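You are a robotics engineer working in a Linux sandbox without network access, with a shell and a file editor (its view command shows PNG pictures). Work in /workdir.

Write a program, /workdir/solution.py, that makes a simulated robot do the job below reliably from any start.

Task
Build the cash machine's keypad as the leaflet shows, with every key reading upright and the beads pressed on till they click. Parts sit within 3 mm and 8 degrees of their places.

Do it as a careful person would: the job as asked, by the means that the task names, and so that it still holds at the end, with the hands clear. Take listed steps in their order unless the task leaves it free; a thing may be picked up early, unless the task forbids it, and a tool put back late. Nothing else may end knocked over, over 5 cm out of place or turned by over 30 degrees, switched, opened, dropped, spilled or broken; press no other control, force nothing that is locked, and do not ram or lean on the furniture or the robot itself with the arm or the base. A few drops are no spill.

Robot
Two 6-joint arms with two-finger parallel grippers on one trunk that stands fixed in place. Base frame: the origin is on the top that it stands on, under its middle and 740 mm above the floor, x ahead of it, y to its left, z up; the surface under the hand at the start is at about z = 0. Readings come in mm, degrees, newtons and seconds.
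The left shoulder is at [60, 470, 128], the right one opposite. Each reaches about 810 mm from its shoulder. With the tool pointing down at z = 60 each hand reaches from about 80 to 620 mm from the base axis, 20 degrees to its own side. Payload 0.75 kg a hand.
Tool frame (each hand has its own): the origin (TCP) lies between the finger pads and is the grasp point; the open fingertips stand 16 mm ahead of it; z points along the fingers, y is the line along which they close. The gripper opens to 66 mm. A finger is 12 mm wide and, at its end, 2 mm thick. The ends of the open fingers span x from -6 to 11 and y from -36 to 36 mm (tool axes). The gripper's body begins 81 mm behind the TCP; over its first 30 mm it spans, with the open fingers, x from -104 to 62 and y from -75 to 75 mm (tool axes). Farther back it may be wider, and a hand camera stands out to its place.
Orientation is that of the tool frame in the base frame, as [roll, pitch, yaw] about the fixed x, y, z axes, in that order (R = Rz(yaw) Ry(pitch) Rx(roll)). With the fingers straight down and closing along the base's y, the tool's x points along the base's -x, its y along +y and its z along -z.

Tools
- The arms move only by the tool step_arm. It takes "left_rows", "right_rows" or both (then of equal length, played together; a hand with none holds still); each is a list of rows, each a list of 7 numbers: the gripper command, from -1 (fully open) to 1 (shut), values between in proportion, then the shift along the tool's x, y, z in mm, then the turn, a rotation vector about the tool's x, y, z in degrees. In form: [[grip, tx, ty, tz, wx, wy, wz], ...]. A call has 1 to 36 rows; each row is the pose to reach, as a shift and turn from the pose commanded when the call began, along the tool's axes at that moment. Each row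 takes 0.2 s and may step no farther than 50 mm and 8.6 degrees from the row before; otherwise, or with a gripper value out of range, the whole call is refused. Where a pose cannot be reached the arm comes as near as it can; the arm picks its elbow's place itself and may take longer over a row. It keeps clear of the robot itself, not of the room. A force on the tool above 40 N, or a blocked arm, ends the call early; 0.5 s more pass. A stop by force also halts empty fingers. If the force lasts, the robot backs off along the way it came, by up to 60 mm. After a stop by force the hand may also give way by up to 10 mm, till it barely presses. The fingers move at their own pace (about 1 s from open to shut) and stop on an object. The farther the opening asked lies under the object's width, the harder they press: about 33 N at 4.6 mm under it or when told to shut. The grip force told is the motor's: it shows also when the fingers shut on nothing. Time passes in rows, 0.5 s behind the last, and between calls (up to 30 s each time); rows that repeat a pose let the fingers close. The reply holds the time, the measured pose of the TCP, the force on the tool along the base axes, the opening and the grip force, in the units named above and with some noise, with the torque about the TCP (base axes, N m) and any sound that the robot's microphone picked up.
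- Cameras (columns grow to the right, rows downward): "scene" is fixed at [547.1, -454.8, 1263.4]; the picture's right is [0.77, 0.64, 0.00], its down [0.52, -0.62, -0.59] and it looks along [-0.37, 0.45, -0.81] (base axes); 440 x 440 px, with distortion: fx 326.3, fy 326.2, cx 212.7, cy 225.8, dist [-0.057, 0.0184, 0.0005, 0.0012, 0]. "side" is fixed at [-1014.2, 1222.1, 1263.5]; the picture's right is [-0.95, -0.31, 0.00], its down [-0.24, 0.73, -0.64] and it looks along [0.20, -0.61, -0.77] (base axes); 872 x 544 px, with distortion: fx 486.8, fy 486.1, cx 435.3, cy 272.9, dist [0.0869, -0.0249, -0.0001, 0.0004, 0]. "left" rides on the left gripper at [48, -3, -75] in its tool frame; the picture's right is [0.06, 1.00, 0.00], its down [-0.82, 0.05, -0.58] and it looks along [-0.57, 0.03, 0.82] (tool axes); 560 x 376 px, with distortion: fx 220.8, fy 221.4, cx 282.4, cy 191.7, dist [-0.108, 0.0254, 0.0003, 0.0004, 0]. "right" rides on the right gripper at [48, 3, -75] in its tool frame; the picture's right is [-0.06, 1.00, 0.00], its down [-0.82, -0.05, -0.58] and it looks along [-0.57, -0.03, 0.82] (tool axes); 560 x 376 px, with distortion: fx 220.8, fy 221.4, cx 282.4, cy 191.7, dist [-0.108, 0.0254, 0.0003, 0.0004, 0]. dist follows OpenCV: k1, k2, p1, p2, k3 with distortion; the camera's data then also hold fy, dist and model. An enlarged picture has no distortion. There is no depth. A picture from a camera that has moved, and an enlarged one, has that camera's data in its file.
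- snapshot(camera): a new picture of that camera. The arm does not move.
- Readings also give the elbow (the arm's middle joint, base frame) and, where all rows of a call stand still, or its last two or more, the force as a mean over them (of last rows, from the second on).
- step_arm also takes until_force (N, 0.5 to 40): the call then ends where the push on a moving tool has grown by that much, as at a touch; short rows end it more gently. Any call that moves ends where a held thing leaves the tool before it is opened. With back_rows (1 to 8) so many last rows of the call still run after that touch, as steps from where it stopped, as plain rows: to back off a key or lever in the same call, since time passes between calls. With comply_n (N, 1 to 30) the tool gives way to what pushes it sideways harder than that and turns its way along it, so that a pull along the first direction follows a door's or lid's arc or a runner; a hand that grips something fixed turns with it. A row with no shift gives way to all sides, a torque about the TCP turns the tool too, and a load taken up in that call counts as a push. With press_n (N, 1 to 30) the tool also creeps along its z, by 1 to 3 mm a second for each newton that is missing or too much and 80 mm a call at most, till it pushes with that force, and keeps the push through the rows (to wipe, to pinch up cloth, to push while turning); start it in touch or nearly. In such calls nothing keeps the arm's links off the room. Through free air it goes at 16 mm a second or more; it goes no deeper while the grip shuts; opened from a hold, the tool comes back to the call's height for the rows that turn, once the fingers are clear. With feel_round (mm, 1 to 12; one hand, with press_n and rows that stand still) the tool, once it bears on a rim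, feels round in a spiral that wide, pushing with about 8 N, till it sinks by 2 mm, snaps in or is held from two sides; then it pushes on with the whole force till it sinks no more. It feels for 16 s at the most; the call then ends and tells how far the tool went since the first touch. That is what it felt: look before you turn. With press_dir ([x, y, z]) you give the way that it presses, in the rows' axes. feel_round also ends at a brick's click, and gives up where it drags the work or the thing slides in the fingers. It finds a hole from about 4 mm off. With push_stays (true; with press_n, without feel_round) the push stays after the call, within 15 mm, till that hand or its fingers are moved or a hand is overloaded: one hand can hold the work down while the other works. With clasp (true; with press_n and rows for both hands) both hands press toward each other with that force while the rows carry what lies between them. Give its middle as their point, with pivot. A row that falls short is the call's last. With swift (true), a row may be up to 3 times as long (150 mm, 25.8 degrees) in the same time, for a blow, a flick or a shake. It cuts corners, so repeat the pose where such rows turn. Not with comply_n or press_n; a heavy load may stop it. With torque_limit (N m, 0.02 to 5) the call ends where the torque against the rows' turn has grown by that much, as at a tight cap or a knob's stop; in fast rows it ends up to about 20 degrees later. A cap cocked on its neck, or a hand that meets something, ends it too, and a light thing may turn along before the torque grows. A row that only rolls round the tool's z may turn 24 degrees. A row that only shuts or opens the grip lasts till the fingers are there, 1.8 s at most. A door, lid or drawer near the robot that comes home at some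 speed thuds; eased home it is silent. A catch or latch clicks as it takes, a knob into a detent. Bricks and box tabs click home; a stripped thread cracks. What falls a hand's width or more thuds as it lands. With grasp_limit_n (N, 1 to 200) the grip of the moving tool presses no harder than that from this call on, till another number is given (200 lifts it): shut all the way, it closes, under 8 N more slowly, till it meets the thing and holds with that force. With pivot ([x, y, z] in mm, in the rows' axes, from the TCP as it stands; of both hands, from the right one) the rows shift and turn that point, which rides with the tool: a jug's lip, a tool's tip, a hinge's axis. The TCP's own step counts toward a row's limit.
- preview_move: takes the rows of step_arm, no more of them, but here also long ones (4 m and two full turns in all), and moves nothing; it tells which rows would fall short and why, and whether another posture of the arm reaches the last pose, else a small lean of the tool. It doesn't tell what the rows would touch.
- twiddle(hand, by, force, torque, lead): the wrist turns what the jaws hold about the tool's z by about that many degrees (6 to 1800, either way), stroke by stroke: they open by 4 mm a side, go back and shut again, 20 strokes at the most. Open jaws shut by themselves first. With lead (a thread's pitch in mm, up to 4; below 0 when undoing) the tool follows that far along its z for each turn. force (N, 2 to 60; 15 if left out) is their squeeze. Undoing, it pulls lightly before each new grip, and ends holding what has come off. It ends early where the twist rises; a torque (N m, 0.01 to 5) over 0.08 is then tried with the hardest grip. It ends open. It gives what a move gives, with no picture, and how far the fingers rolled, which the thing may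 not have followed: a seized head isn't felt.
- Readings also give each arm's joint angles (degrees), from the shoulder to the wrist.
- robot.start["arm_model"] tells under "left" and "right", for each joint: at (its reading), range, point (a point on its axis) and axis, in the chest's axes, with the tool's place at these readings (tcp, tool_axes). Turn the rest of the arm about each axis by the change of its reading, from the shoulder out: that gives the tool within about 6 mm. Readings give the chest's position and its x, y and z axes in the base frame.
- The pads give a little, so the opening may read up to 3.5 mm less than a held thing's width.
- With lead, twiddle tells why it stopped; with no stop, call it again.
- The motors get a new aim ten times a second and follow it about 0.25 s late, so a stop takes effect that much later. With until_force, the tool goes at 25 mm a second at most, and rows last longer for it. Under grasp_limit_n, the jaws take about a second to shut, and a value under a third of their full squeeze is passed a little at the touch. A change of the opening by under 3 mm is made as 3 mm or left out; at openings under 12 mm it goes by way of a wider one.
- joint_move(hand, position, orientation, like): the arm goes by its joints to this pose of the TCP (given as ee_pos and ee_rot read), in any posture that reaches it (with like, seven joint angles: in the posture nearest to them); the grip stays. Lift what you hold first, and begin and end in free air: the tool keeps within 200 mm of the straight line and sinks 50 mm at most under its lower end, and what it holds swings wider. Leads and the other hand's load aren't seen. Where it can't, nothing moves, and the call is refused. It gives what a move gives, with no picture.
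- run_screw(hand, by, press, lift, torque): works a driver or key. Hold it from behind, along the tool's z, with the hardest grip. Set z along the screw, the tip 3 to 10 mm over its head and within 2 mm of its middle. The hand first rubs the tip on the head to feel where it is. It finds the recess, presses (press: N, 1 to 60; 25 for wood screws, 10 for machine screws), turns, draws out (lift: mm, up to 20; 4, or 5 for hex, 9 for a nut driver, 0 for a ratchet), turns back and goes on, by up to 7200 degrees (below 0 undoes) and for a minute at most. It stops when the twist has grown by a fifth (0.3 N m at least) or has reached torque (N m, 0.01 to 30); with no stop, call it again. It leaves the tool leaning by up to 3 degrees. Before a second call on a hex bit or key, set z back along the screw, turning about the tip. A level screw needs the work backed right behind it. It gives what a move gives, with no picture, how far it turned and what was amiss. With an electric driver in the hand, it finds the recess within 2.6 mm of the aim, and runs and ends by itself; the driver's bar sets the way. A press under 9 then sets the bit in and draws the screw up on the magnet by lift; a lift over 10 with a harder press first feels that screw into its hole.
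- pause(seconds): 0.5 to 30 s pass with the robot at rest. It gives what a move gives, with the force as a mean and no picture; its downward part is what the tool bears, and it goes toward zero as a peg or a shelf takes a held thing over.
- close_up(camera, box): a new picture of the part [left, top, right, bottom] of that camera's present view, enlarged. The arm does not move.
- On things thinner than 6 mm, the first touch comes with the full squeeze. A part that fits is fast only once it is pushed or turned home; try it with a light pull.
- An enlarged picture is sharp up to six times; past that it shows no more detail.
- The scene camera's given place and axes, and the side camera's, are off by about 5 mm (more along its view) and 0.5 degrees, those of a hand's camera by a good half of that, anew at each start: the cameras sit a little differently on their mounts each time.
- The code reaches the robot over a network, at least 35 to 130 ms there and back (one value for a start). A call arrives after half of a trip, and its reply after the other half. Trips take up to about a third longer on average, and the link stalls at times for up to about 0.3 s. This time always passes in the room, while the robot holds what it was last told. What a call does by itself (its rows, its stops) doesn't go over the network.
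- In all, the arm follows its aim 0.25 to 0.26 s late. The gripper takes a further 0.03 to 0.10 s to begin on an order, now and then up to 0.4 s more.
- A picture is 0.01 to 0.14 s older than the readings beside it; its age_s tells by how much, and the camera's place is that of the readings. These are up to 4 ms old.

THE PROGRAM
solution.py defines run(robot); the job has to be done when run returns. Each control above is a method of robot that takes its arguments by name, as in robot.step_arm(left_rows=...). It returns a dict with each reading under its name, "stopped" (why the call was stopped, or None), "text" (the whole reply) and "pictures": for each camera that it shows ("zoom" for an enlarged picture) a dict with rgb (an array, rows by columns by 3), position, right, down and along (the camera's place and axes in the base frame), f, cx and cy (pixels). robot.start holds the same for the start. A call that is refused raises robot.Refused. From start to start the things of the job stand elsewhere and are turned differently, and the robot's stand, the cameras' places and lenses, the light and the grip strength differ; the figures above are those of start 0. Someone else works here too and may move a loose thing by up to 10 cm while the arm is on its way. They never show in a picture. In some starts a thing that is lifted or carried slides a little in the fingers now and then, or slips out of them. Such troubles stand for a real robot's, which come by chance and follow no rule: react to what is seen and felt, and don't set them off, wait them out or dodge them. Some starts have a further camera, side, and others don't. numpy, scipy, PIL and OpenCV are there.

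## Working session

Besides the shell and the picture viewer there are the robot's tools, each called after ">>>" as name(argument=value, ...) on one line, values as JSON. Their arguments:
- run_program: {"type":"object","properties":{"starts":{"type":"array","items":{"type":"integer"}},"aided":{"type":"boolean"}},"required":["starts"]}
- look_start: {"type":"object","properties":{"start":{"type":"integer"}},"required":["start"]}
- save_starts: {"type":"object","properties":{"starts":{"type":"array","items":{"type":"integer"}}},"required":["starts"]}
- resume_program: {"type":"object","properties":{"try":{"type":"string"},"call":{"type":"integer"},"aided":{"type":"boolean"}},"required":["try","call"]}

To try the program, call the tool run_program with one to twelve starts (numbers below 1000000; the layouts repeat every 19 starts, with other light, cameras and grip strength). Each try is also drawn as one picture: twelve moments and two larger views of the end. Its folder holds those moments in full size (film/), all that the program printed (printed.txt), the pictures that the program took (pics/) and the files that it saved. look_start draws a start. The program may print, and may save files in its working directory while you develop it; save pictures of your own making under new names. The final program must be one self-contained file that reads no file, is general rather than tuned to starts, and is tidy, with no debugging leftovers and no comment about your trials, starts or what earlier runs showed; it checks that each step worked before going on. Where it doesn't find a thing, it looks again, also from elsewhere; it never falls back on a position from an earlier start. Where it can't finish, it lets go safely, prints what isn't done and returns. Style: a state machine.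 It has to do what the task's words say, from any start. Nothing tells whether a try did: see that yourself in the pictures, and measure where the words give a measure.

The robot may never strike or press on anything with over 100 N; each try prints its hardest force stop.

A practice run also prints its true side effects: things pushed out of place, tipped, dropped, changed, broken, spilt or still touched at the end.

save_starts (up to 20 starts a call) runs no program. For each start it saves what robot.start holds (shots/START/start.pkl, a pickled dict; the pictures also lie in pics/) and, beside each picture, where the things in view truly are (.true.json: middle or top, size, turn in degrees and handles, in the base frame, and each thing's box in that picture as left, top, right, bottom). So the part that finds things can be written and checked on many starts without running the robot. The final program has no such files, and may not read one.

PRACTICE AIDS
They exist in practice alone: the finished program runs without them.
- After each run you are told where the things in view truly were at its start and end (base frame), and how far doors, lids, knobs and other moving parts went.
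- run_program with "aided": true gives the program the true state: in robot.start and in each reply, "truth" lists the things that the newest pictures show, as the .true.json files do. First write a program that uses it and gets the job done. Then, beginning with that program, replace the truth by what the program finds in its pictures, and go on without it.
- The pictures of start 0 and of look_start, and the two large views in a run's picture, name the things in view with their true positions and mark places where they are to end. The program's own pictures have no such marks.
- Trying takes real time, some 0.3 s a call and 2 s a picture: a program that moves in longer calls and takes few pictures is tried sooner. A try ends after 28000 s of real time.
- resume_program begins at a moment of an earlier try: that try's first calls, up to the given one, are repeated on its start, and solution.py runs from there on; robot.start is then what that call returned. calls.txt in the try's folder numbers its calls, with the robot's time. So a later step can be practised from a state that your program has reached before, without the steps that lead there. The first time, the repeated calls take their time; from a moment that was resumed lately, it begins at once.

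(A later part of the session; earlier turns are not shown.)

```bash
cd /workdir; cat src/d_arm.py src/e_edges.py
```

```text
# ---------------------------------------------------------------- the hand's shape (tool frame)

TIP = 16.0
TIP_OFFSET = 2.5
FULL_OPENING = 66.0


def finger_section(back):
    """Least and greatest x, inner face and outer face of a finger, so far behind its tip."""
    return -min(5 + 0.36 * back, 30), 5 + 0.2 * back, 0.1 * back, 1.7 + 0.45 * back


def box_points(low, high, spacing):
    """Points on the faces of a box."""
    ticks = [np.linspace(a, b, int((b - a) / spacing) + 2) for a, b in zip(low, high)]
    points = np.stack(np.meshgrid(*ticks), -1).reshape(-1, 3)
    return points[((points == low) | (points == high)).any(1)]


def finger_points(opening, backs):
    points = []
    for back in backs:
        low, high, inner, outer = finger_section(back)
        points += [(x, sign * (opening / 2 + y), TIP - back) for x in np.linspace(low, high, 5)
                   for y in (inner, (inner + outer) / 2, outer) for sign in (-1, 1)]
    return np.array(points)


HAND_BODY = np.concatenate([
    box_points((-28, -80, -105), (28, 80, -72), 18), box_points((28, -24, -100), (62, 24, -62), 18),
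    box_points((-108, -24, -135), (-55, 24, -90), 18), box_points((-35, -40, -230), (35, 40, -105), 40)])


def finger_mask(view, mount, opening, margin=1.5):
    """Pixels of a hand camera that its own fingers hide."""
    height, width = view.shape
    pixels = np.stack(np.meshgrid(np.arange(1.5, width, 4), np.arange(1.5, height, 4)), -1)
    rays = (view.rays(pixels) @ mount[:3, :3].T).astype(np.float32)
    slopes = rays[..., :2] / np.maximum(rays[..., 2:], 0.02)
    mask = np.zeros(pixels.shape[:2], bool)
    for back in np.r_[-margin, 0:20:1.0, 20:88:2.0]:
        low, high, inner, outer = finger_section(max(back, 0))
        x, y = np.moveaxis(mount[:2, 3] + slopes * (TIP - back - mount[2, 3]), -1, 0)
        across = np.abs(y) - opening / 2
        outer += 3 * max(back - 44, 0)
        mask |= (x > low - margin) & (x < high + margin) & (across > inner - margin) & (across < outer + margin)
    return cv2.resize(mask.astype(np.uint8), (width, height), interpolation=cv2.INTER_NEAREST) > 0


# ---------------------------------------------------------------- arms

class Calibration:
    """Kalman filter for how far a tool truly is from its reading; smooth in the arm's posture."""

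    SPREAD = np.array([3.0] * 6 + [6.0] * 3 + [3.0] * 3 + [4.0] * 3 + [0.4] * 3 + [0.2] * 2 + [2.0] * 2 + [0.7] * 4)
    LOCAL = np.array([0.08, 0.08, 0.08, 0.5, 0.5, 0.5])

    def __init__(self, side):
        self.side = side
        self.state = np.zeros(len(self.SPREAD) + 6)
        self.covariance = np.diag(np.r_[self.SPREAD, self.LOCAL] ** 2)
        self.last = np.zeros(6)

    def _terms(self, reading):
        """Effect of each error source on the tool, the posture, and how much of the last local error holds."""
        q = joints_for(self.side, reading)[0]
        joints, tool = links(self.side, q)
        place, axes = tool[:3, 3], tool[:3, :3]
        shoulder, elbow, wrist = joints[1][1], joints[2][1], joints[3][1]
        spin_axes = np.array([axis for axis, _ in joints] + list(axes.T) + [X, Y])
        pivots = np.array([point for _, point in joints] + [place] * 3 + [shoulder] * 2)
        spins = np.c_[spin_axes, np.radians(np.cross(spin_axes, place - pivots))]
        ways = np.concatenate([np.eye(3), axes.T, turn(Z * q[0]).T, unit(np.array([elbow - shoulder, wrist - elbow]))])
        slides = np.c_[np.zeros_like(ways), ways]
        load = (np.cross(0.6 * place + 0.4 * wrist - pivots[1:5], -Z) * spin_axes[1:5]).sum(1) / 300
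        kept = math.exp(-norm((q - self.last) * [1, 1, 1, 1, 1, 0.4]) / 40)
        return np.concatenate([spins[:6], slides[:9], spins[6:], slides[9:], spins[1:5] * load[:, None]]).T, q, kept

    def error(self, reading):
        terms, _, kept = self._terms(reading)
        return terms @ self.state[:-6] + kept * self.state[-6:]

    def true(self, reading):
        return nudged(reading, self.error(reading))

    def reading_for(self, tool, rounds=3):
        reading = tool
        for _ in range(rounds):
            reading = nudged(tool, -self.error(reading))
        return reading

    def doubt(self, reading):
        """Covariance of true(reading)."""
        terms, _, kept = self._terms(reading)
        design = np.c_[terms, kept * np.eye(6)]
        return design @ self.covariance @ design.T + np.diag(self.LOCAL ** 2 * (1 - kept ** 2))

    def loosen(self):
        self.covariance += np.diag(np.r_[0.3 * self.SPREAD, self.LOCAL] ** 2)

    def learn(self, reading, tool, covariance):
        terms, self.last, kept = self._terms(reading)
        fade = np.r_[np.ones(len(self.SPREAD)), np.full(6, kept)]
        self.state *= fade
        self.covariance *= np.outer(fade, fade)
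        self.covariance[-6:, -6:] += np.diag(self.LOCAL ** 2 * (1 - kept ** 2) + (0.2 * self.LOCAL) ** 2)
        design = np.c_[terms, np.eye(6)]
        gain = self.covariance @ design.T @ np.linalg.inv(design @ self.covariance @ design.T + covariance)
        self.state += gain @ (step_to(tool, reading) - design @ self.state)
        self.covariance -= gain @ design @ self.covariance
        self.covariance = (self.covariance + self.covariance.T) / 2


def moved_covariance(covariance, offset):
    """Covariance of a pose step, taken about a point so far from the one it was given for."""
    change = np.eye(6)
    change[3:, :3] = np.radians(np.cross(np.eye(3), offset)).T
    return change @ covariance @ change.T


class Trouble(Exception):
    """A step did not work out."""


class Arm:
    """One arm with its gripper and camera. Poses are true ones unless they are called readings."""

    def __init__(self, robot, side):
        self.robot, self.side = robot, side
        self.sign = 1 if side == "left" else -1
        self.calibration = Calibration(side)
        self.clicked = False
        self.note(robot.pause(seconds=1))
        self.aim = self.q.copy()
        self.grip = -1.0
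        picture = robot.snapshot(camera=side)["pictures"][side]
        self.mount = shifted(inverse(self.reading) @ camera_pose(picture), -TIP_OFFSET * X)
        self.mounted = False
        self.lens = View(picture, np.eye(4))

    def note(self, reply):
        axes = Rotation.from_euler("xyz", reply[self.side + "_ee_rot"], degrees=True).as_matrix()
        self.reading = pose(reply[self.side + "_ee_pos"], axes)
        self.q = joints_for(self.side, self.reading)[0]
        self.opening = reply[self.side + "_gripper_width"]
        self.force = np.array(reply[self.side + "_ft_force"])
        self.text = reply["text"]
        self.clicked |= bool(re.search(r"heard:.*(snap|click)", self.text))
        self.given_mount = None

    @property
    def tool(self):
        return self.calibration.true(self.reading)

    def joints(self, tool, rounds=3):
        return joints_for(self.side, self.calibration.reading_for(tool, rounds))

    def room(self, tool):
        return room(self.side, *self.joints(tool))

    def rows(self, aims):
        origin = inverse(tool_at(self.side, self.aim))
        steps = [origin @ tool_at(self.side, q) for q in aims]
        return {self.side + "_rows": [[float(v) for v in (self.grip, *step[:3, 3], *turn_of(step))] for step in steps]}

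    def clears_foot(self, tools):
        """Whether the robot lets the hand take these poses; it is asked if they lie near the arm's foot."""
        if foot_room(self.side, np.array(tools)).min() > 25:
            return True
        path = [self.joints(tool)[0] for tool in tools]
        lead_in = list(np.linspace(self.aim, path[0], 5)[1:-1])
        text = self.robot.preview_move(**self.rows(lead_in + path))["text"]
        return all(int(row) <= len(lead_in) for row in re.findall(r"\d+", text.split("(")[0]))

    def send(self, aims):
        """Plays joint aims as rows. Returns whether they were cut short."""
        for first in range(0, len(aims), 20):
            chunk = aims[first:first + 20]
            reply = self.robot.step_arm(**self.rows(chunk))
            self.note(reply)
            self.aim = chunk[-1].copy()
            if reply["stopped"] or "out of reach" in self.text:
                self.aim = self.q.copy()
                return True
        return False

    def with_lead(self, path):
        """Aims that run ahead of a joint path by the play that friction gives each joint."""
        play = np.array([0.13, 0.0, 0.3, 0.12, 0.2, 0.13])
        side, previous, aims = np.zeros(6), self.q, []
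        for q in path:
            play[1] = 0.55 + 0.01 * max(q[1], 0)
            side = np.clip(side + (q - previous) / [0.05, 0.06, 0.07, 0.12, 0.12, 0.2], -1, 1)
            aims.append(q + play * side)
            previous = q
        return aims

    def paced(self, path, speed):
        """A joint path from the present posture, resampled into rows that start and end gently."""
        path = np.array([self.q, *path])
        tools = [tool_at(self.side, q) for q in path]
        steps = np.array([step_to(b, a) for a, b in zip(tools, tools[1:])])
        rows = np.maximum(np.linalg.norm(steps[:, 3:], axis=1) / speed, np.linalg.norm(steps[:, :3], axis=1) / 5.8)
        marks = np.r_[0, np.cumsum(rows + 1e-6)]
        pace = np.ones(int(marks[-1]) + 2)
        pace[[0, -1]] = 0.5
        ticks = np.cumsum(pace) / pace.sum() * marks[-1]
        return list(np.array([np.interp(ticks, marks, column) for column in path.T]).T)

    def follow(self, path, speed, touching=False):
        """Runs a joint path and ends with every joint slack in its play. What is left of the way in free air
        tells how far the commanded pose has drifted."""
        aims = self.with_lead(self.paced(path, speed))
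        if self.send(self.bridged(aims + [aims[-1], path[-1]])):
            raise Trouble("a move of the %s arm was cut short" % self.side)
        log('   err', self.side, int(touching), len(aims), 10 * (self.q - self.aim), step_to(self.reading, tool_at(self.side, self.aim))[3:])  #dbg
        if not touching:
            self.aim += 0.35 * (self.q - self.aim)

    def bridged(self, aims):
        """The aims, led in from the present one if that lies far off, as after a push."""
        gap = step_to(tool_at(self.side, aims[0]), tool_at(self.side, self.aim))
        count = int(max(norm(gap[3:]) / 40, norm(gap[:3]) / 7)) + 1
        return [self.aim + (aims[0] - self.aim) * k / count for k in range(1, count)] + aims

    def line(self, goal):
        """Joint path of a straight move."""
        start, end = self.reading, self.calibration.reading_for(goal)
        step = step_to(end, start)
        count = int(max(norm(step[3:]) / 10, norm(step[:3]) / 5)) + 1
        return [joints_for(self.side, nudged(start, step * k / count))[0] for k in range(1, count + 1)]

    def slide(self, goal, speed=10.0, touching=False):
        self.follow(self.line(goal), speed, touching)

    def settle(self, goal, sideways=0.6, height=1.2, tries=4, speed=6.0):
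        """Repeats short moves until the fingertips are at the goal; returns whether they are."""
        for attempt in range(tries + 1):
            miss = step_to(goal @ pose(Z * TIP), self.tool @ pose(Z * TIP))
            if norm(miss[3:5]) < sideways and abs(miss[5]) < height and norm(miss[:3]) < 0.8:
                return True
            if attempt < tries:
                self.slide(goal, speed)
        return False

    def push(self, limit):
        """Leans straight down, harder step by step, until a click is heard or the force is at its limit; then eases off."""
        joints, tool = links(self.side, self.q)
        levers = np.array([np.cross(axis, apply(tool, Z * TIP) - point) @ -Z for axis, point in joints])
        start = self.aim
        for force in range(8, 60, 4):
            if self.clicked or self.send([start + force * levers / JOINT_STIFFNESS] * 3) or self.force[2] > limit:
                break
        log('   pushed', force, self.force, self.clicked, step_to(self.reading, tool))  #dbg
        self.send(list(np.linspace(self.aim, self.q, 4)[1:]))

    def set_opening(self, opening):
        self.grip = float(np.clip(1 - 2 * opening / FULL_OPENING, -1, 1))
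        self.send([self.aim, self.aim])

    def open(self):
        if self.grip > -1:
            self.set_opening(FULL_OPENING)

    def picture(self, around=None, radius=0.0):
        """A picture of the hand's camera; enlarged to a ball of that radius if a point is given."""
        if around is None:
            picture = self.robot.snapshot(camera=self.side)["pictures"][self.side]
        else:
            self.lens.camera = self.tool @ self.mount
            height, width = self.lens.shape
            half = float(np.clip(radius * self.lens.scale(around), height / 12, height / 2 - 1))
            half = np.array([half * width / height, half])
            middle = np.clip(self.lens.project(around), half, np.array([width, height]) - half)
            box = [int(round(value)) for value in (*(middle - half), *(middle + half))]
            picture = self.robot.close_up(camera=self.side, box=box)["pictures"]["zoom"]
        if self.given_mount is None:
            self.given_mount = inverse(self.reading) @ camera_pose(picture)
        self.reading = camera_pose(picture) @ inverse(self.given_mount)
        self.q = joints_for(self.side, self.reading)[0]
        view = View(picture, self.tool @ self.mount)
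        view.hidden = finger_mask(view, self.mount, self.opening)
        return view


# ---------------------------------------------------------------- fitting a pose to edges

LINE, FALL, RISE, STEP = range(4)


@dataclass
class Edges:
    """Points on curves of a body, with the direction across each curve and what is seen there:
    a dark LINE, a FALL or RISE of brightness in that direction, or any STEP of colour."""
    points: np.ndarray
    across: np.ndarray
    along: np.ndarray
    look: np.ndarray

    def __add__(self, other):
        return Edges(*(np.concatenate(pair) for pair in zip(vars(self).values(), vars(other).values())))

    def __getitem__(self, chosen):
        return Edges(*(values[chosen] for values in vars(self).values()))


def segment(start, end, across, look, spacing=2.0):
    start, end = np.array(start, float), np.array(end, float)
    count = max(2, int(norm(end - start) / spacing))
    points = start + (end - start) * ((np.arange(count) + 0.5) / count)[:, None]
    return Edges(points, np.tile(across, (count, 1)).astype(float), np.tile(unit(end - start), (count, 1)),
                 np.full(count, look))


def rectangle(middle, half, look, corner=0.0, spacing=2.0):
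    """The straight sides of a level rectangle; across points outward."""
    sides = []
    for out, way, depth, length in ((X, Y, *half), (-X, Y, *half), (Y, X, *half[::-1]), (-Y, X, *half[::-1])):
        centre = np.array(middle, float) + out * depth
        sides.append(segment(centre - way * (length - corner), centre + way * (length - corner), out, look, spacing))
    return sum(sides[1:], sides[0])


def circle(middle, radius, look, count=20):
    turns = np.arange(count) * 2 * np.pi / count
    out = np.c_[np.cos(turns), np.sin(turns), np.zeros(count)]
    return Edges(middle + out * radius, out, np.cross(Z, out), np.full(count, look))


def find_edges(view, frame, edges, reach):
    """Searches across each edge point. Returns rows of equations for a step of the pose (right side in mm),
    which points found an edge, and which were in sight."""
    points = apply(frame, edges.points)
    uv = view.project(points)
    moves = np.stack([view.project(points + 0.5 * axis) - uv for axis in np.eye(3)], 1) * 2
    along = np.einsum("ni,nij->nj", edges.along @ frame[:3, :3].T, moves)
    across = np.einsum("ni,nij->nj", edges.across @ frame[:3, :3].T, moves)
    normal = unit(np.c_[-along[:, 1], along[:, 0]])
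    normal *= np.where((normal * across).sum(1) < 0, -1, 1)[:, None]
    scale = view.focal[0] / np.maximum(view.local(points)[:, 2], 20)
    typical = float(np.median(scale))
    sigma = max(0.9, 0.22 * typical)
    pad = int(6 * sigma) + 1
    span = int(2 * max(reach * typical, 2.0))
    offsets = np.arange(-span - pad, span + pad + 1) / 2
    samples = (uv[:, None, None] + normal[:, None, None] * offsets[None, None, :, None]
               + along[:, None, None] * np.linspace(-0.8, 0.8, 5)[None, :, None, None])
    in_sight = view.free(samples[:, 2, [pad // 2, span + pad, -pad // 2]]).all(1)
    profile = lookup(view.rgb, samples).mean(1)
    profile /= profile.mean(1, keepdims=True) + 6
    slope = gaussian_filter1d(profile, 2 * sigma, axis=1, order=1) * 5 * sigma
    grey = np.float32([0.4, 0.45, 0.15])
    trough = gaussian_filter1d(profile @ grey, 2 * sigma, axis=1, order=2) * 10 * sigma ** 2
    tint = np.linalg.norm(slope - slope.mean(-1, keepdims=True), axis=-1)
    responses = np.stack([trough, -slope @ grey, slope @ grey, np.hypot(slope @ grey, 3 * tint)])
    response = responses[edges.look, np.arange(len(uv)), pad - 1:len(offsets) - pad + 1]
    offsets = offsets[pad:-pad]
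    middle = response[:, 1:-1]
    peaks = (middle >= response[:, :-2]) & (middle > response[:, 2:])
    merit = np.where(peaks, np.minimum(middle, 0.5 + 0.2 * middle), 0) * np.exp(-(2 * offsets / span) ** 2)
    best, row = merit.argmax(1), np.arange(len(uv))
    before, top, after = (response[row, best + k] for k in range(3))
    miss = (offsets[best] + 0.25 * np.clip((after - before) / (2 * top - before - after + 1e-9), -1, 1)) / scale
    found = in_sight & (merit[row, best] > 0.02) & (top > np.where(edges.look == LINE, 0.08, 0.05))
    shift = np.einsum("nij,nj->ni", moves, normal) / scale[:, None]
    return np.c_[np.radians(np.cross(points - frame[:3, 3], shift)), shift], miss, found, in_sight


@dataclass
class Fit:
    pose: np.ndarray
    support: float
    seen: float
    covariance: np.ndarray = None


def fit_edges(views, frame, edges_of, prior, reaches, anchor=None):
    """Moves a pose until its edges lie on those of the pictures. edges_of(view, pose) gives the visible
    edges; prior is the covariance (or the spreads) of the pose about the anchor, or about where it starts."""
    anchor = frame if anchor is None else anchor
    stiffness = np.linalg.inv(prior) if np.ndim(prior) == 2 else np.diag(1 / np.square(np.array(prior, float)))
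    for reach in reaches:
        parts = [find_edges(view, frame, edges_of(view, frame), reach) for view in views]
        design, miss, found, in_sight = (np.concatenate(column) for column in zip(*parts))
        pull, step = stiffness @ step_to(anchor, frame), np.zeros(6)
        grain = max(0.15, 0.35 / min(view.scale(frame[:3, 3]) for view in views))
        for spread in np.geomspace(reach, max(reach / 5, grain), 5):
            weights = found / (1 + ((miss - design @ step) / spread) ** 2) ** 2 / max(grain, reach / 8) ** 2
            normal = design.T @ (design * weights[:, None]) + stiffness
            step = np.linalg.solve(normal, design.T @ (weights * miss) + pull)
        frame = nudged(frame, step)
    agreeing = found & (np.abs(miss - design @ step) < 2.5 * grain)
    return Fit(frame, agreeing.sum() / max(in_sight.sum(), 1), in_sight.mean(), np.linalg.inv(normal))


def finger_edges(opening):
    """The outline that the fingertips show to their camera."""
    edges = []
    for sign in (-1, 1):
        def corner(back, x, y):
            section = finger_section(back)
            return section[x], sign * (opening / 2 - 0.1 + section[y]), TIP - back
        edges += [segment(corner(0, 0, 2), corner(0, 1, 2), -sign * Y, RISE, 0.7)[1:-1],
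                  segment(corner(1, 0, 2), corner(30, 0, 2), -sign * Y, RISE, 1.5),
                  segment(corner(1, 1, 3), corner(22, 1, 3), X, RISE, 1.5)]
    return sum(edges[1:], edges[0])


def fit_mount(arm, views):
    """Corrects the camera's place on the hand by where it sees the open fingers; returns whether it could."""
    edges = finger_edges(arm.opening)
    for view in views:
        view.camera, view.hidden = arm.mount, np.zeros(view.shape, bool)
    fits = [fit_edges(views[1::3], pose(start), lambda *_: edges, (0.4, 0.4, 0.4, 4, 4, 4), (5, 3, 2, 1, 0.7), np.eye(4))
            for start in ((0, 0, 0), (4, 3, 0), (4, -3, 0), (-4, 3, 0), (-4, -3, 0))]
    best = max(fits, key=lambda fit: fit.support)
    if best.support > 0.7:
        arm.mount = inverse(best.pose) @ arm.mount
    hidden = finger_mask(views[0], arm.mount, arm.opening)
    for view in views:
        view.hidden = hidden
    return best.support > 0.7
```

```bash
cd /workdir; cat src/h_bench.py src/j_hands.py
```

```text
# ---------------------------------------------------------------- the bench seen from above

class Chart:
    """A grid of cells over the bench; rows run along x."""

    LOW, HIGH = np.array([-60.0, -700]), np.array([760.0, 700])

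    def __init__(self, cell):
        self.cell = cell
        self.shape = tuple(((self.HIGH - self.LOW) / cell).astype(int))

    def spots(self, cells):
        return self.LOW + self.cell * np.asarray(cells, float)

    def cells(self, points):
        return np.round((np.asarray(points)[..., :2] - self.LOW) / self.cell).astype(int)

    def fill(self, image, points, value):
        cv2.fillConvexPoly(image, cv2.convexHull(self.cells(points)[:, ::-1].astype(np.int32)), value)

    def mask(self, *hulls):
        image = np.zeros(self.shape, np.uint8)
        for points in hulls:
            self.fill(image, points, 1)
        return image > 0

    def share(self, views, height, mask_of, screens=()):
        """For each cell, the share of the views that show mask_of(view) at that height over it."""
        total, weight = np.zeros((2,) + self.shape, np.float32)
        spots = self.spots(np.moveaxis(np.indices(self.shape), 0, -1))
        for view in views:
            rise = view.eye[2] - height
            distance = np.sqrt(((spots - view.eye[:2]) ** 2).sum(-1) + rise ** 2)
            near = distance < 1.7 * rise
            points = np.c_[spots[near], np.full(near.sum(), height)]
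            uv = view.project(points)
            clear = view.free(uv) & (view.local(points)[:, 2] > 0.5 * distance[near])
            clear &= lookup(view.cover(*screens).astype(np.float32), uv) < 0.5
            trust = clear * (rise / distance[near]) ** 4
            total[near] += trust * lookup(mask_of(view).astype(np.float32), uv)
            weight[near] += trust
        return total / (weight + 1e-3)


def find_mat(views, chart):
    """Low and high corner of the mat, or None."""
    green = morph(chart.share(views, MAT_TOP, lambda view: view.colours.mat) > 0.5, cv2.MORPH_OPEN, 3)
    if green.sum() * chart.cell ** 2 < 40000:
        return None
    spots = chart.spots(np.argwhere(green))
    limits = np.percentile(spots, [0.1, 99.9], axis=0)
    for axis, end, reach in itertools.product((0, 1), (0, 1), (6.0, 3.0)):
        ends = np.c_[limits, [MAT_TOP] * 2]
        ends[:, axis] = limits[end, axis]
        side = segment(*ends, np.eye(3)[axis] * (2 * end - 1), RISE, 4.0)
        moves = []
        for view in views:
            if (view.eye[axis] - limits[end, axis]) * (2 * end - 1) < 30:
                design, miss, found, _ = find_edges(view, np.eye(4), side, reach)
                found &= np.abs(design[:, 3 + axis]) > 0.6
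                moves += list(miss[found] / design[found, 3 + axis])
        if len(moves) > 10:
            limits[end, axis] += np.median(moves)
    return limits


def find_plate(views, chart, card, holes, edges_of, heights):
    """Fit of a card plate as large as the frame, with or without the key holes, in a chart of card colour."""
    reach = int(145 / chart.cell)
    spots = np.moveaxis(np.indices((2 * reach + 1,) * 2) - reach, 0, -1) * chart.cell
    padded = cv2.copyMakeBorder(card, *(reach,) * 4, cv2.BORDER_CONSTANT)
    guesses = []
    for yaw in range(-180, 180, 6):
        local = spots @ turn(Z * yaw)[:2, :2]
        outside = (np.abs(local) - HALF["frame"][:2]).max(-1)
        in_holes = np.any([(np.abs(local - seat[:2]) < HALF[kind_of(name)][:2] - 2).all(-1)
                           for name, seat in KEY_SEATS.items()], 0)
        body, rim = (outside < 0) & ~in_holes, (outside > 0) & (outside < 14)
        pattern = body / body.sum() - rim / rim.sum() + (-1 if holes else 1) * in_holes / in_holes.sum()
        score = cv2.matchTemplate(padded, pattern.astype(np.float32), cv2.TM_CCORR)
        guesses.append((score.max(), yaw, chart.spots(np.unravel_index(score.argmax(), score.shape))))
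    _, yaw, spot = max(guesses, key=lambda guess: guess[0])
    views = sorted(views, key=lambda view: -view.free(view.project(apply(flat(*spot, 20), BASE_SOLID * 0.7))).sum()
                   * view.scale((*spot, 20)))[:5]
    fits = [fit_edges(views, flat(*spot, height, yaw + half_turn), edges_of, (0.1, 0.1, 5, 6, 6, 0.4), (9, 5, 3, 1.5))
            for half_turn in (0, 180) for height in heights]
    return max(fits, key=lambda fit: fit.support)


def bright_card(view):
    colours = view.colours
    card = colours.warm & ~colours.yellow & ~colours.red & ~view.hidden
    return card & (colours.light > 0.7 * np.percentile(colours.light[card], 85)) if card.any() else card


def coloured(view):
    """Pixels that are neither mat nor table; the grey round the switch's red button counts with it."""
    colours = view.colours
    red = morph(colours.red & ~view.hidden, cv2.MORPH_OPEN, 1)
    return colours.warm | colours.lime | colours.black | morph(red, cv2.MORPH_DILATE, 5 * view.focal[0] / view.eye[2])


class Bench:
    """What is known of the bench. Its frame is the robot's, made square and level with the mat's ruling."""

    LEAFLET_GAP, LEAFLET_HALF, LEAFLET_SLOPE, LEAFLET_TOP = 38.0, 215.0, 1.88, 275.0

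    def __init__(self):
        self.lines = None
        self.mat = None
        self.base = None
        self.parts = []
        self.chart = Chart(2.0)
        self.unexplained = np.zeros(self.chart.shape, bool)
        self.clutter = np.zeros(self.chart.shape, np.float32)

    def anchor(self, views, grids):
        """Places the mat's heavy lines where the read camera poses put them on average."""
        phases = [np.exp(2j * np.pi * (view.eye[:2] - grid[0][:2, 3] + grid[2]) / (5 * GRID))
                  for view, grid in zip(views, grids) if grid and None not in grid[2]]
        if phases:
            self.lines = np.angle(np.sum(phases, 0)) / (2 * np.pi) * 5 * GRID

    def register(self, arm, reading, view, grid):
        """Corrects a view's camera and the arm's calibration by the mat's ruling; returns whether it could."""
        expected = arm.calibration.true(reading) @ arm.mount
        view.camera = expected
        if grid is None or self.lines is None:
            return False
        camera, covariance, heavy = grid[0].copy(), grid[1], grid[2]
        doubt = moved_covariance(arm.calibration.doubt(reading), expected[:3, 3] - reading[:3, 3]) + covariance
        for axis in range(2):
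            offset = camera[axis, 3] + self.lines[axis] - expected[axis, 3]
            nearest = wrap(offset, GRID)
            counted = nearest if heavy[axis] is None else wrap(offset - heavy[axis], 5 * GRID)
            sure = doubt[3 + axis, 3 + axis] < 1.5 ** 2
            if sure and abs(counted - nearest) > 1:
                arm.calibration.loosen()
                return False
            if heavy[axis] is None and not sure:
                return False
            camera[axis, 3] = expected[axis, 3] + counted
        surprise = step_to(camera, expected)
        if surprise @ np.linalg.solve(doubt, surprise) > 60:
            arm.calibration.loosen()
            return False
        tool = camera @ inverse(arm.mount)
        arm.calibration.learn(reading, tool, moved_covariance(covariance, tool[:3, 3] - camera[:3, 3]))
        view.camera = arm.calibration.true(reading) @ arm.mount
        return True

    def top_plate(self):
        """Pose and edges of the frame if it is seated, else of the base; and the seated parts that stand above it."""
        frame = self.part("frame")
        if frame is None or not frame.seated:
            return self.base, base_edges, []
        return frame.pose, frame_edges, [solid for part in self.parts if part.seated and part.place[2] > frame.place[2] + 1
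                                         for solid in part.solids()]

    def fit_plate(self, views, screens, prior, reaches):
        """Fit of the keypad's top plate to those of its edges that the screens do not hide, or None."""
        plate, edges_of, standing = self.top_plate()
        views = [view.masked(morph(view.cover(*screens, *standing), cv2.MORPH_DILATE, 0.5 * view.scale(plate[:3, 3])))
                 for view in views]
        fit = fit_edges(views, plate, edges_of, prior, reaches)
        log('   plate', fit.support, fit.seen, step_to(fit.pose, plate))  #dbg
        show(views[0], 'base' if edges_of is base_edges else 'frame', fit.pose)  #dbg
        return fit if fit.support > 0.6 and fit.seen > 0.1 else None

    def register_by_plate(self, arm, view, screens):
        """Corrects a view's camera and the arm's calibration by the keypad's edges; returns whether it could."""
        fit = self.fit_plate([view], screens, (0.5, 0.5, 0.5, 3, 3, 1.5), (5, 3, 1.5, 1.0))
        if fit is None or fit.support < 0.7 or fit.seen < 0.2:
            return False
        tool = self.top_plate()[0] @ inverse(fit.pose) @ arm.tool
        covariance = 9 * moved_covariance(fit.covariance, tool[:3, 3] - fit.pose[:3, 3])
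        if norm(step_to(tool, arm.tool)) > 2:
            arm.calibration.loosen()
        arm.calibration.learn(arm.reading, tool, covariance)
        view.camera = arm.tool @ arm.mount
        return True

    def part(self, name):
        return next((part for part in self.parts if part.name == name), None)

    def work_area(self, margin):
        (near, right), (far, left) = self.mat
        return self.chart.mask(np.array([(x, y) for x in (50, far + margin) for y in (right - margin, left + margin)]))

    def map_plates(self, views):
        """Finds the mat and the base if they are not known yet, and the frame while it is loose."""
        if self.mat is None:
            self.mat = find_mat(views, self.chart)
            if self.mat is None:
                return
        coarse = Chart(4.0)
        card = coarse.share(views, BASE_TOP - 3, bright_card) * self.work_area(35)[::2, ::2][:coarse.shape[0]]
        frame = self.part("frame")
        if not (frame and frame.seated):
            free = card if self.base is None else card * ~coarse.mask(apply(self.base, BASE_SOLID))
            fit = find_plate(views, coarse, free, True, frame_edges, (FRAME_RACK + 3, MAT_TOP + 3))
            self.parts = [part for part in self.parts if part is not frame]
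            if fit.support > 0.5:
                self.parts.append(Part("frame", fit.pose, "frame"))
                card *= ~coarse.mask(*self.parts[-1].solids())
        if self.base is None:
            fit = find_plate(views, coarse, card, False, base_edges, (BASE_TOP,))
            if fit.support > 0.65:
                self.base = flat(*fit.pose[:2, 3], BASE_TOP, yaw_of(fit.pose))

    def map_loose_things(self, views):
        """Charts where small things lie, and how high the large ones may be."""
        plates = [apply(self.base, BASE_SOLID)] + [part.solids()[0] for part in self.parts if part.kind == "frame"]
        shares = [self.chart.share(views, height, coloured, plates) for height in (8, 19)]
        filled = morph(np.maximum(*shares) > 0.6, cv2.MORPH_CLOSE, 2) & (self.fixed_heights(self.chart) < 9)
        filled &= ~morph(self.chart.mask(*plates), cv2.MORPH_DILATE, 2)
        large = morph(filled, cv2.MORPH_OPEN, 14) & ~self.work_area(-25)
        for _ in range(4):
            large = morph(large, cv2.MORPH_DILATE, 1) & filled | large
        depth = cv2.distanceTransform(large.astype(np.uint8), cv2.DIST_L2, 3) * self.chart.cell
        self.clutter = np.where(large, np.minimum(18 + 2.0 * depth, 125), 0).astype(np.float32)
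        self.unexplained = morph(filled & ~large & self.work_area(70), cv2.MORPH_OPEN, 1)
        for part in self.parts:
            self.explain(part)

    def suspect(self, points):
        """Marks the bench under some points as taken by something unknown."""
        self.unexplained |= self.chart.mask(points) & (self.fixed_heights(self.chart) <= MAT_TOP)

    def explain(self, part):
        covered = self.chart.mask(*part.solids())
        self.unexplained &= ~morph(covered, cv2.MORPH_DILATE, 4)
        self.unexplained &= morph(self.unexplained, cv2.MORPH_OPEN, 2) | ~morph(covered, cv2.MORPH_DILATE, 10)

    def carve(self, view):
        """Clears the unexplained cells through which a view shows bare mat or table."""
        cells = np.argwhere(self.unexplained)
        spots = self.chart.spots(cells)
        points = np.c_[spots, self.ground(spots) + 5]
        uv, colours = view.project(points), view.colours
        table = colours.grey & ~morph(coloured(view), cv2.MORPH_DILATE, 4) & (colours.light < 250)
        bare = np.zeros(view.shape, bool)
        for mask, darkest in ((colours.mat, 0.4), (table, 0.7)):
            if mask.any():
                bare |= mask & (colours.light > darkest * np.median(colours.light[mask]))
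        bare = morph(bare, cv2.MORPH_OPEN, 2)
        near = np.linalg.norm(points - view.eye, axis=1) < 1.4 * view.eye[2]
        self.unexplained[tuple(cells[near & view.free(uv) & (lookup(bare.astype(np.float32), uv) > 0.5)].T)] = False

    def leads(self):
        """Middles of the unexplained patches, with their radii."""
        depth = cv2.distanceTransform(self.unexplained.astype(np.uint8), cv2.DIST_L2, 5)
        depth, leads = blur(depth, 1.0) * self.chart.cell, []
        while depth.max() > 3.0:
            row, column = np.unravel_index(depth.argmax(), depth.shape)
            leads.append((self.chart.spots((row, column)), float(depth.max())))
            cv2.circle(depth, (int(column), int(row)), int(max(depth.max() + 8, 15) / self.chart.cell), 0, -1)
        return leads

    def ground(self, spot):
        """Height of the mat or the table at a spot, or at several."""
        return MAT_TOP * ((spot[..., :2] > self.mat[0]) & (spot[..., :2] < self.mat[1])).all(-1)

    def levels(self, point):
        """Heights of the flat grounds on which a part near a point may lie, the likeliest first."""
        local = np.abs(apply(inverse(self.base), point)[:2]) - HALF["frame"][:2]
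        framed = any(part.seated and part.kind == "frame" for part in self.parts)
        bench = [self.ground(point), MAT_TOP - self.ground(point)]
        keypad = [BASE_TOP + FRAME_THICKNESS, BASE_TOP] if framed else [BASE_TOP, BASE_TOP - POCKET_DEPTH]
        return bench if local.max() > 15 else bench[:1] + keypad[:1] if local.max() > 0 else keypad

    def fixed_heights(self, chart):
        """Height chart of the robot's own feet, the mat, the leaflet and the base with its jig."""
        heights = np.zeros(chart.shape, np.float32)
        if self.base is not None:
            (near, right), (far, left) = self.mat
            chart.fill(heights, np.array([(near, right), (near, left), (far, right), (far, left)]), MAT_TOP)
            rows, columns = (chart.LOW[axis] + chart.cell * np.arange(chart.shape[axis]) for axis in range(2))
            wedge = np.clip((rows - far - self.LEAFLET_GAP) * self.LEAFLET_SLOPE, 0, self.LEAFLET_TOP)
            np.maximum(heights, wedge[:, None] * (np.abs(columns - self.base[1, 3]) < self.LEAFLET_HALF), out=heights)
            chart.fill(heights, apply(self.base, CORNERS * (85, 111, 0)), BASE_TOP - 8)
            chart.fill(heights, apply(self.base, BASE_SOLID), BASE_TOP)
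            chart.fill(heights, apply(self.base, POCKET_MIDDLE + CORNERS * (*POCKET_HALF, 0)), BASE_TOP - POCKET_DEPTH)
            for peg in PEGS:
                chart.fill(heights, apply(self.base, peg + ring(4, 0)), BASE_TOP + PEG_HEIGHT)
        for foot in SHOULDER.values():
            chart.fill(heights, foot + ring(108, 0, 24), 35)
            chart.fill(heights, foot + ring(68, 0, 24), 170)
        chart.fill(heights, ring(52, 0, 24), 25)
        chart.fill(heights, ring(36, 0, 24), 900)
        return heights

    def terrain(self, without=None, caution=1.0):
        """All that stands on the bench but one part; with less caution the large things are taken to be lower."""
        chart = Chart(1.0)
        heights = self.fixed_heights(chart)
        others = np.maximum(self.clutter * caution, self.unexplained * np.float32(30 * (caution > 0)))
        np.maximum(heights, cv2.resize(others, chart.shape[::-1], interpolation=cv2.INTER_NEAREST), out=heights)
        things = np.zeros_like(heights)
        solids = [solid for part in self.parts if part is not without for solid in part.solids()]
        for solid in sorted(solids, key=lambda solid: solid[:, 2].max()):
            chart.fill(things, solid, float(solid[:, 2].max()))
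        return Terrain(chart, np.maximum(heights, things))


class Terrain:
    """The height of whatever stands on each spot of the bench."""

    def __init__(self, chart, heights):
        self.chart = chart
        self._spread = {0: heights}

    def heights(self, points, spread):
        """Greatest height within so many millimetres of each point."""
        if spread not in self._spread:
            self._spread[spread] = cv2.dilate(self._spread[0], disc(spread))
        cells = np.clip(self.chart.cells(points), 0, np.array(self.chart.shape) - 1)
        return self._spread[spread][cells[..., 0], cells[..., 1]]

    def clearance(self, points, spread, floor=0.0):
        return (points[..., 2] - np.maximum(self.heights(points, spread), floor)).min(-1)

# ---------------------------------------------------------------- moving and looking

class Hands:
    """Both arms at the bench. One works while the other waits aside."""

    SURVEY = [(140, 330, -12), (245, 330, 0), (335, 330, 0), (400, 330, 12),
              (400, 110, 12), (335, 110, 0), (245, 110, 0), (150, 120, -12)]

    def __init__(self, robot, bench):
        self.robot, self.bench = robot, bench
        self.arms = [Arm(robot, side) for side in ("left", "right")]
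        self.busy = None

    def travel(self, arm, goal, load=np.zeros((0, 3)), terrain=None):
        if self.busy is not arm:
            self.rest()
        self.busy = arm
        floor = UNKNOWN_FLOOR if self.bench.base is None else TRAVEL_FLOOR
        legs = route(arm, goal, terrain or self.bench.terrain(), load, floor)
        if legs is None:
            raise Trouble("no free way for the %s arm" % arm.side)
        for leg in legs:
            arm.follow(leg, 24.0 if len(load) else 36.0)

    def park(self, arm):
        self.busy = arm
        self.travel(arm, pose((270, arm.sign * 410, 210), DOWN))
        self.busy = None

    def rest(self):
        if self.busy:
            self.park(self.busy)

    def withdraw(self):
        """Draws the working hand back along its fingers, as far as it can go."""
        for distance in (STANDOFF, STANDOFF / 2):
            goal = self.busy.tool @ pose(-Z * distance)
            if self.busy.room(goal) > 0:
                self.busy.slide(goal, 8)
                return

    def glance(self, arm, screens=()):
        """A whole picture, which also tells where the hand truly is. The screens are what the hand holds."""
        view = arm.picture()
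        before = arm.tool  #dbg
        view.registered = self.bench.register(arm, arm.reading, view, grid_pose(view))
        if view.registered and self.bench.unexplained.any():
            self.bench.carve(view)
        if not view.registered:
            self.bench.register_by_plate(arm, view, screens)
        log('   glance', arm.side, view.registered, step_to(arm.tool, before), arm.q.round())  #dbg
        return view

    def survey(self, spin):
        """Pictures of the whole bench from above, the hands turned by spin; the first ones also calibrate the cameras."""
        shots = []
        for arm in sorted(self.arms, key=lambda arm: arm is not self.busy):
            self.park(arm)
            arm.open()
        for arm in self.arms:
            mine = []
            for x, y, lean in self.SURVEY:
                with contextlib.suppress(Trouble):
                    self.travel(arm, pose((x, arm.sign * y, 230), turn(Y * -lean) @ turn(Z * spin * arm.sign) @ DOWN))
                view = arm.picture()
                mine.append((arm, arm.reading, view))
            arm.mounted = arm.mounted or fit_mount(arm, [view for _, _, view in mine])
            shots += mine
        for arm, reading, view in shots:
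            view.camera = arm.calibration.true(reading) @ arm.mount
        views = [view for _, _, view in shots]
        grids = [grid_pose(view) for view in views]
        if self.bench.lines is None:
            self.bench.anchor(views, grids)
        for shot, grid in zip(shots, grids):
            shot[2].registered = self.bench.register(*shot, grid)
        for arm, reading, view in shots:
            if not view.registered:
                view.camera = arm.calibration.true(reading) @ arm.mount
        return views

    def look_at(self, point, radius, toward=None):
        """Goes where a camera sees the point well; returns a whole picture and an enlarged one."""
        terrain = self.bench.terrain()
        for arm, tool in itertools.islice(viewpoints(self.arms, point, terrain, toward, self.busy), 4):
            try:
                self.travel(arm, tool, terrain=terrain)
            except Trouble:
                continue
            arm.open()
            return self.glance(arm), arm.picture(point, radius)
        raise Trouble("no way to look at a spot")
```

```bash
cd /workdir; cat dev/q7.py dev/q8.py dev/ck.py dev/xb.py dev/devlog.py dev/ed.py dev/lg.sh dev/pp.py
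```

```text
import sys,pickle; sys.path.insert(0,'/workdir/dev')
from devlog import *
import core
from core import *
from scipy.optimize import minimize
np.set_printoptions(precision=2,suppress=True,linewidth=170)
B=pickle.load(open('/tmp/beads.pkl','rb'))
S=[load(r,n) for r,n,a,z,up in B if 58<a<122]
FL=pose(axes=turn(X*180))
def setp(p):
    rt,zt,rb,zb,R,H=p
    core.SOLIDS['bead']=[np.concatenate([ring(r,z,32) for r,z in ((rt,H),(R,zt),(R,zb),(rb,-H))])]
def cost(v,f):
    fit=fit_edges([v],f,part_edges('bead'),(6,6,8,2,2,2),(1.2,0.8,0.5))
    d,m,found,ins=find_edges(v,fit.pose,part_edges('bead')(v,fit.pose),0.8)
    return np.mean(np.where(found,np.minimum(m**2,0.16),0.16)[ins])**.5,fit.pose
p=np.array([5.6,4.2,6.9,-5.5,8.5,7.5]); setp(p)
F=[]
for v,k,f in S:
    a,b=cost(v,f),cost(v,f@FL); print('%.3f %.3f'%(a[0],b[0]),end=' | '); F.append(min(a,b,key=lambda t:t[0])[1])
def tot(p):
    setp(p); return np.mean([cost(v,f)[0] for (v,_,_),f in zip(S,F)])
r=minimize(tot,p,method='Nelder-Mead',options=dict(maxfev=150,initial_simplex=np.r_[[p],p+np.diag([.3,.3,.3,.3,.1,.1])])); print(r.x,r.fun,tot(p))
import sys,pickle,re; sys.path.insert(0,'/workdir/dev')
from devlog import *
import core
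from core import *
B=pickle.load(open('/tmp/beads.pkl','rb'))
FL=pose(axes=turn(X*180))
core.SOLIDS['bead']=[np.concatenate([ring(r,z,24) for r,z in ((5.55,7.5),(8.45,4.5),(8.45,-5.4),(6.9,-7.5))])]
def edges(view,frame):
    sight=unit(apply(inverse(frame),view.eye)); e=outline(view,frame,core.SOLIDS['bead'])
    if abs(sight[2])<0.3: return e
    end=math.copysign(7.5,sight[2])*Z
    return e+circle(end,BORE,RISE)+circle(end,5.55 if sight[2]>0 else 6.9,STEP,30)
def cost(v,f):
    fit=fit_edges([v],f,edges,(6,6,8,2,2,2),(1.5,0.8,0.5))
    d,m,found,ins=find_edges(v,fit.pose,edges(v,fit.pose),0.6)
    return np.mean(np.where(found,np.minimum(m**2,0.16),0.16)[ins])**.5,fit.support
cur=None
for run,n,a,z,up in B:
    L=open('/workdir/runs/%s/log.txt'%run).read(); i=L.index('pic %d call'%n); st=re.findall(r'== (\w+) (.*) call',L[:i]) or [('X','X')]
    if st[-1][0] not in('SURVEY','PICK','CHECK'): continue
    v,k,f=load(run,n); f=f@FL if f[2,2]<0 else f
    a_,b_=cost(v,f),cost(v,f@FL)
    if run!=cur: print('\n'+run,end=' '); cur=run
    print('%s%s%s:%+.0f/%+.0f'%(st[-1][0][0],st[-1][1][-1] if st[-1][0]!='SURVEY' else '','L' if abs(up)<.5 else '',100*(b_[0]-a_[0]),100*(a_[1]-b_[1])),end=' ')
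import sys,pickle,gzip; sys.path.insert(0,'/workdir/dev')
from core import *
class Mock:
    class Refused(Exception): pass
    def preview_move(s,**k): return {'text':'all rows fine'}
def ck(run,call):
    job,state,_=pickle.load(gzip.open('/workdir/runs/%s/ck/%d.pkl'%(run,call)))
    job.hands.robot=Mock()
    for a in job.hands.arms: a.robot=job.hands.robot
    return job,state
np.set_printoptions(precision=1,suppress=True,linewidth=170)
import os,sys,pickle,gzip,traceback
from devlog import D,Wrap,log,show
from core import *
def load(robot,run,call):
    D.f=open('log.txt','w'); w=Wrap(robot)
    job,state,D.calls=pickle.load(gzip.open('/workdir/runs/%s/ck/%d.pkl'%(run,call)))
    job.hands.robot=w
    for a in job.hands.arms: a.robot=w
    return job,state,w
def beads(w):
    r=w.snapshot(camera='scene')
    log('truth',[(t.get('name'),t.get('middle') or t.get('top'),t.get('turn')) for t in (r.get('truth') or []) if 'bead' in str(t)][:3])
import numpy as np,cv2,pickle,os,time,gzip
class D: on=False; f=None; calls=0; t=0; pic=0; n=0
def fmt(a):
    if isinstance(a,np.ndarray): return '['+' '.join('%.1f'%v for v in a.ravel())+']'
    return '%.2f'%a if isinstance(a,(float,np.floating)) else str(a)
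def log(*a):
    if D.f: print(*map(fmt,a),file=D.f,flush=True)
def show(view,kind=None,frame=None):
    if not D.f: return
    D.n+=1; os.makedirs('dbg',exist_ok=True)
    jpg=cv2.imencode('.jpg',view.rgb.astype(np.uint8)[...,::-1],[cv2.IMWRITE_JPEG_QUALITY,96,cv2.IMWRITE_JPEG_SAMPLING_FACTOR,cv2.IMWRITE_JPEG_SAMPLING_FACTOR_444])[1]
    pickle.dump((jpg,view.focal,view.centre,view.lens,view.camera,cv2.imencode('.png',view.hidden.astype(np.uint8))[1],kind,frame),open('dbg/%03d.pkl'%D.n,'wb'))
    log('      pic',D.n,'call',D.calls)
def load(run,n):
    import core
    jpg,f,c,lens,cam,hid,kind,frame=pickle.load(open('/workdir/runs/%s/dbg/%03d.pkl'%(run,int(n)),'rb'))
    v=core.View(dict(rgb=cv2.imdecode(jpg,1)[...,::-1],f=f[0],fy=f[1],cx=c[0]+.5,cy=c[1]+.5,dist=lens),cam); v.hidden=cv2.imdecode(hid,0)>0
    return v,kind,frame
def overlay(view,kind,frame,e=None):
    import core
    im=view.rgb.astype(np.uint8).copy()
    if kind:
        e=e or (core.base_edges if kind=='base' else core.part_edges(kind))(view,frame)
        for u in view.project(core.apply(frame,e.points)):
            if np.abs(u).max()<3000: cv2.circle(im,(int(u[0]*16),int(u[1]*16)),16,(0,60,255),-1,cv2.LINE_AA,4)
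    return im
def sheet(ims,cols,width,out='/workdir/v/a.png',names=None):
    ims=[cv2.resize(np.ascontiguousarray(i),(width,width*i.shape[0]//i.shape[1]),interpolation=cv2.INTER_AREA) for i in ims]
    for i,n in zip(ims,names or []): cv2.putText(i,str(n),(3,12),0,0.4,(255,255,0),1,cv2.LINE_AA)
    h=max(i.shape[0] for i in ims); S=np.zeros((h*-(-len(ims)//cols),width*cols,3),np.uint8)
    for k,i in enumerate(ims): S[k//cols*h:k//cols*h+i.shape[0],k%cols*width:(k%cols+1)*width]=i
    cv2.imwrite(out,S[...,::-1])
class Wrap:
    def __init__(s,r): s.r=r; s.start=r.start; s.Refused=r.Refused
    def __getattr__(s,n):
        def f(**k):
            D.calls+=1; r=getattr(s.r,n)(**k); D.t=r.get('time',D.t)
            if r.get('stopped'): log('   STOPPED',r['stopped'])
            snd=[l for l in r['text'].split('\n') if 'sound' in l.lower() or 'heard' in l.lower()]
            if snd: log('   SOUND',snd)
            if n=='step_arm':
                odd=[l for l in r['text'].split('\n') if not l.startswith(('left','right','time','chest','heard'))]
                if odd: log('   TEXT',odd)
            return r
        return f
    def __getstate__(s): return {'x':1}
    def __setstate__(s,d): pass
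def checkpoint(job,state):
    if not D.f: return
    log('==',state.name,job.step,'call',D.calls,'t',round(D.t),'cpu',round(time.process_time()))
    os.makedirs('ck',exist_ok=True)
    with gzip.open('ck/%d.pkl'%D.calls,'wb',1) as f: pickle.dump((job,state,D.calls),f)
def sub(f,a,b,n=1):
    t=open('/workdir/src/'+f).read(); assert t.count(a)>=1,(f,a); open('/workdir/src/'+f,'w').write(t.replace(a,b) if n==0 else t.replace(a,b,n))
#!/bin/sh
# lg.sh run from_call to_call [extra exclude]
awk -v a=$2 -v b=$3 '/^==/{for(i=1;i<=NF;i++) if($i=="call") c=$(i+1)} c+0>=a&&c+0<=b' /workdir/runs/$1/log.txt | grep -vE "^   err|glance|TEXT|settled${4:+|$4}" | cut -c1-190
# python3 dev/pp.py cols width run:n,n,n run:n ...   -> v/a.png
import sys; sys.path.insert(0,'/workdir/dev')
from devlog import *
ims,names=[],[]
for a in sys.argv[3:]:
    r,ns=a.split(':')
    for n in ns.split(','): ims.append(overlay(*load(r,n))); names.append(r+' '+n)
sheet(ims,int(sys.argv[1]),int(sys.argv[2]),names=names)
```

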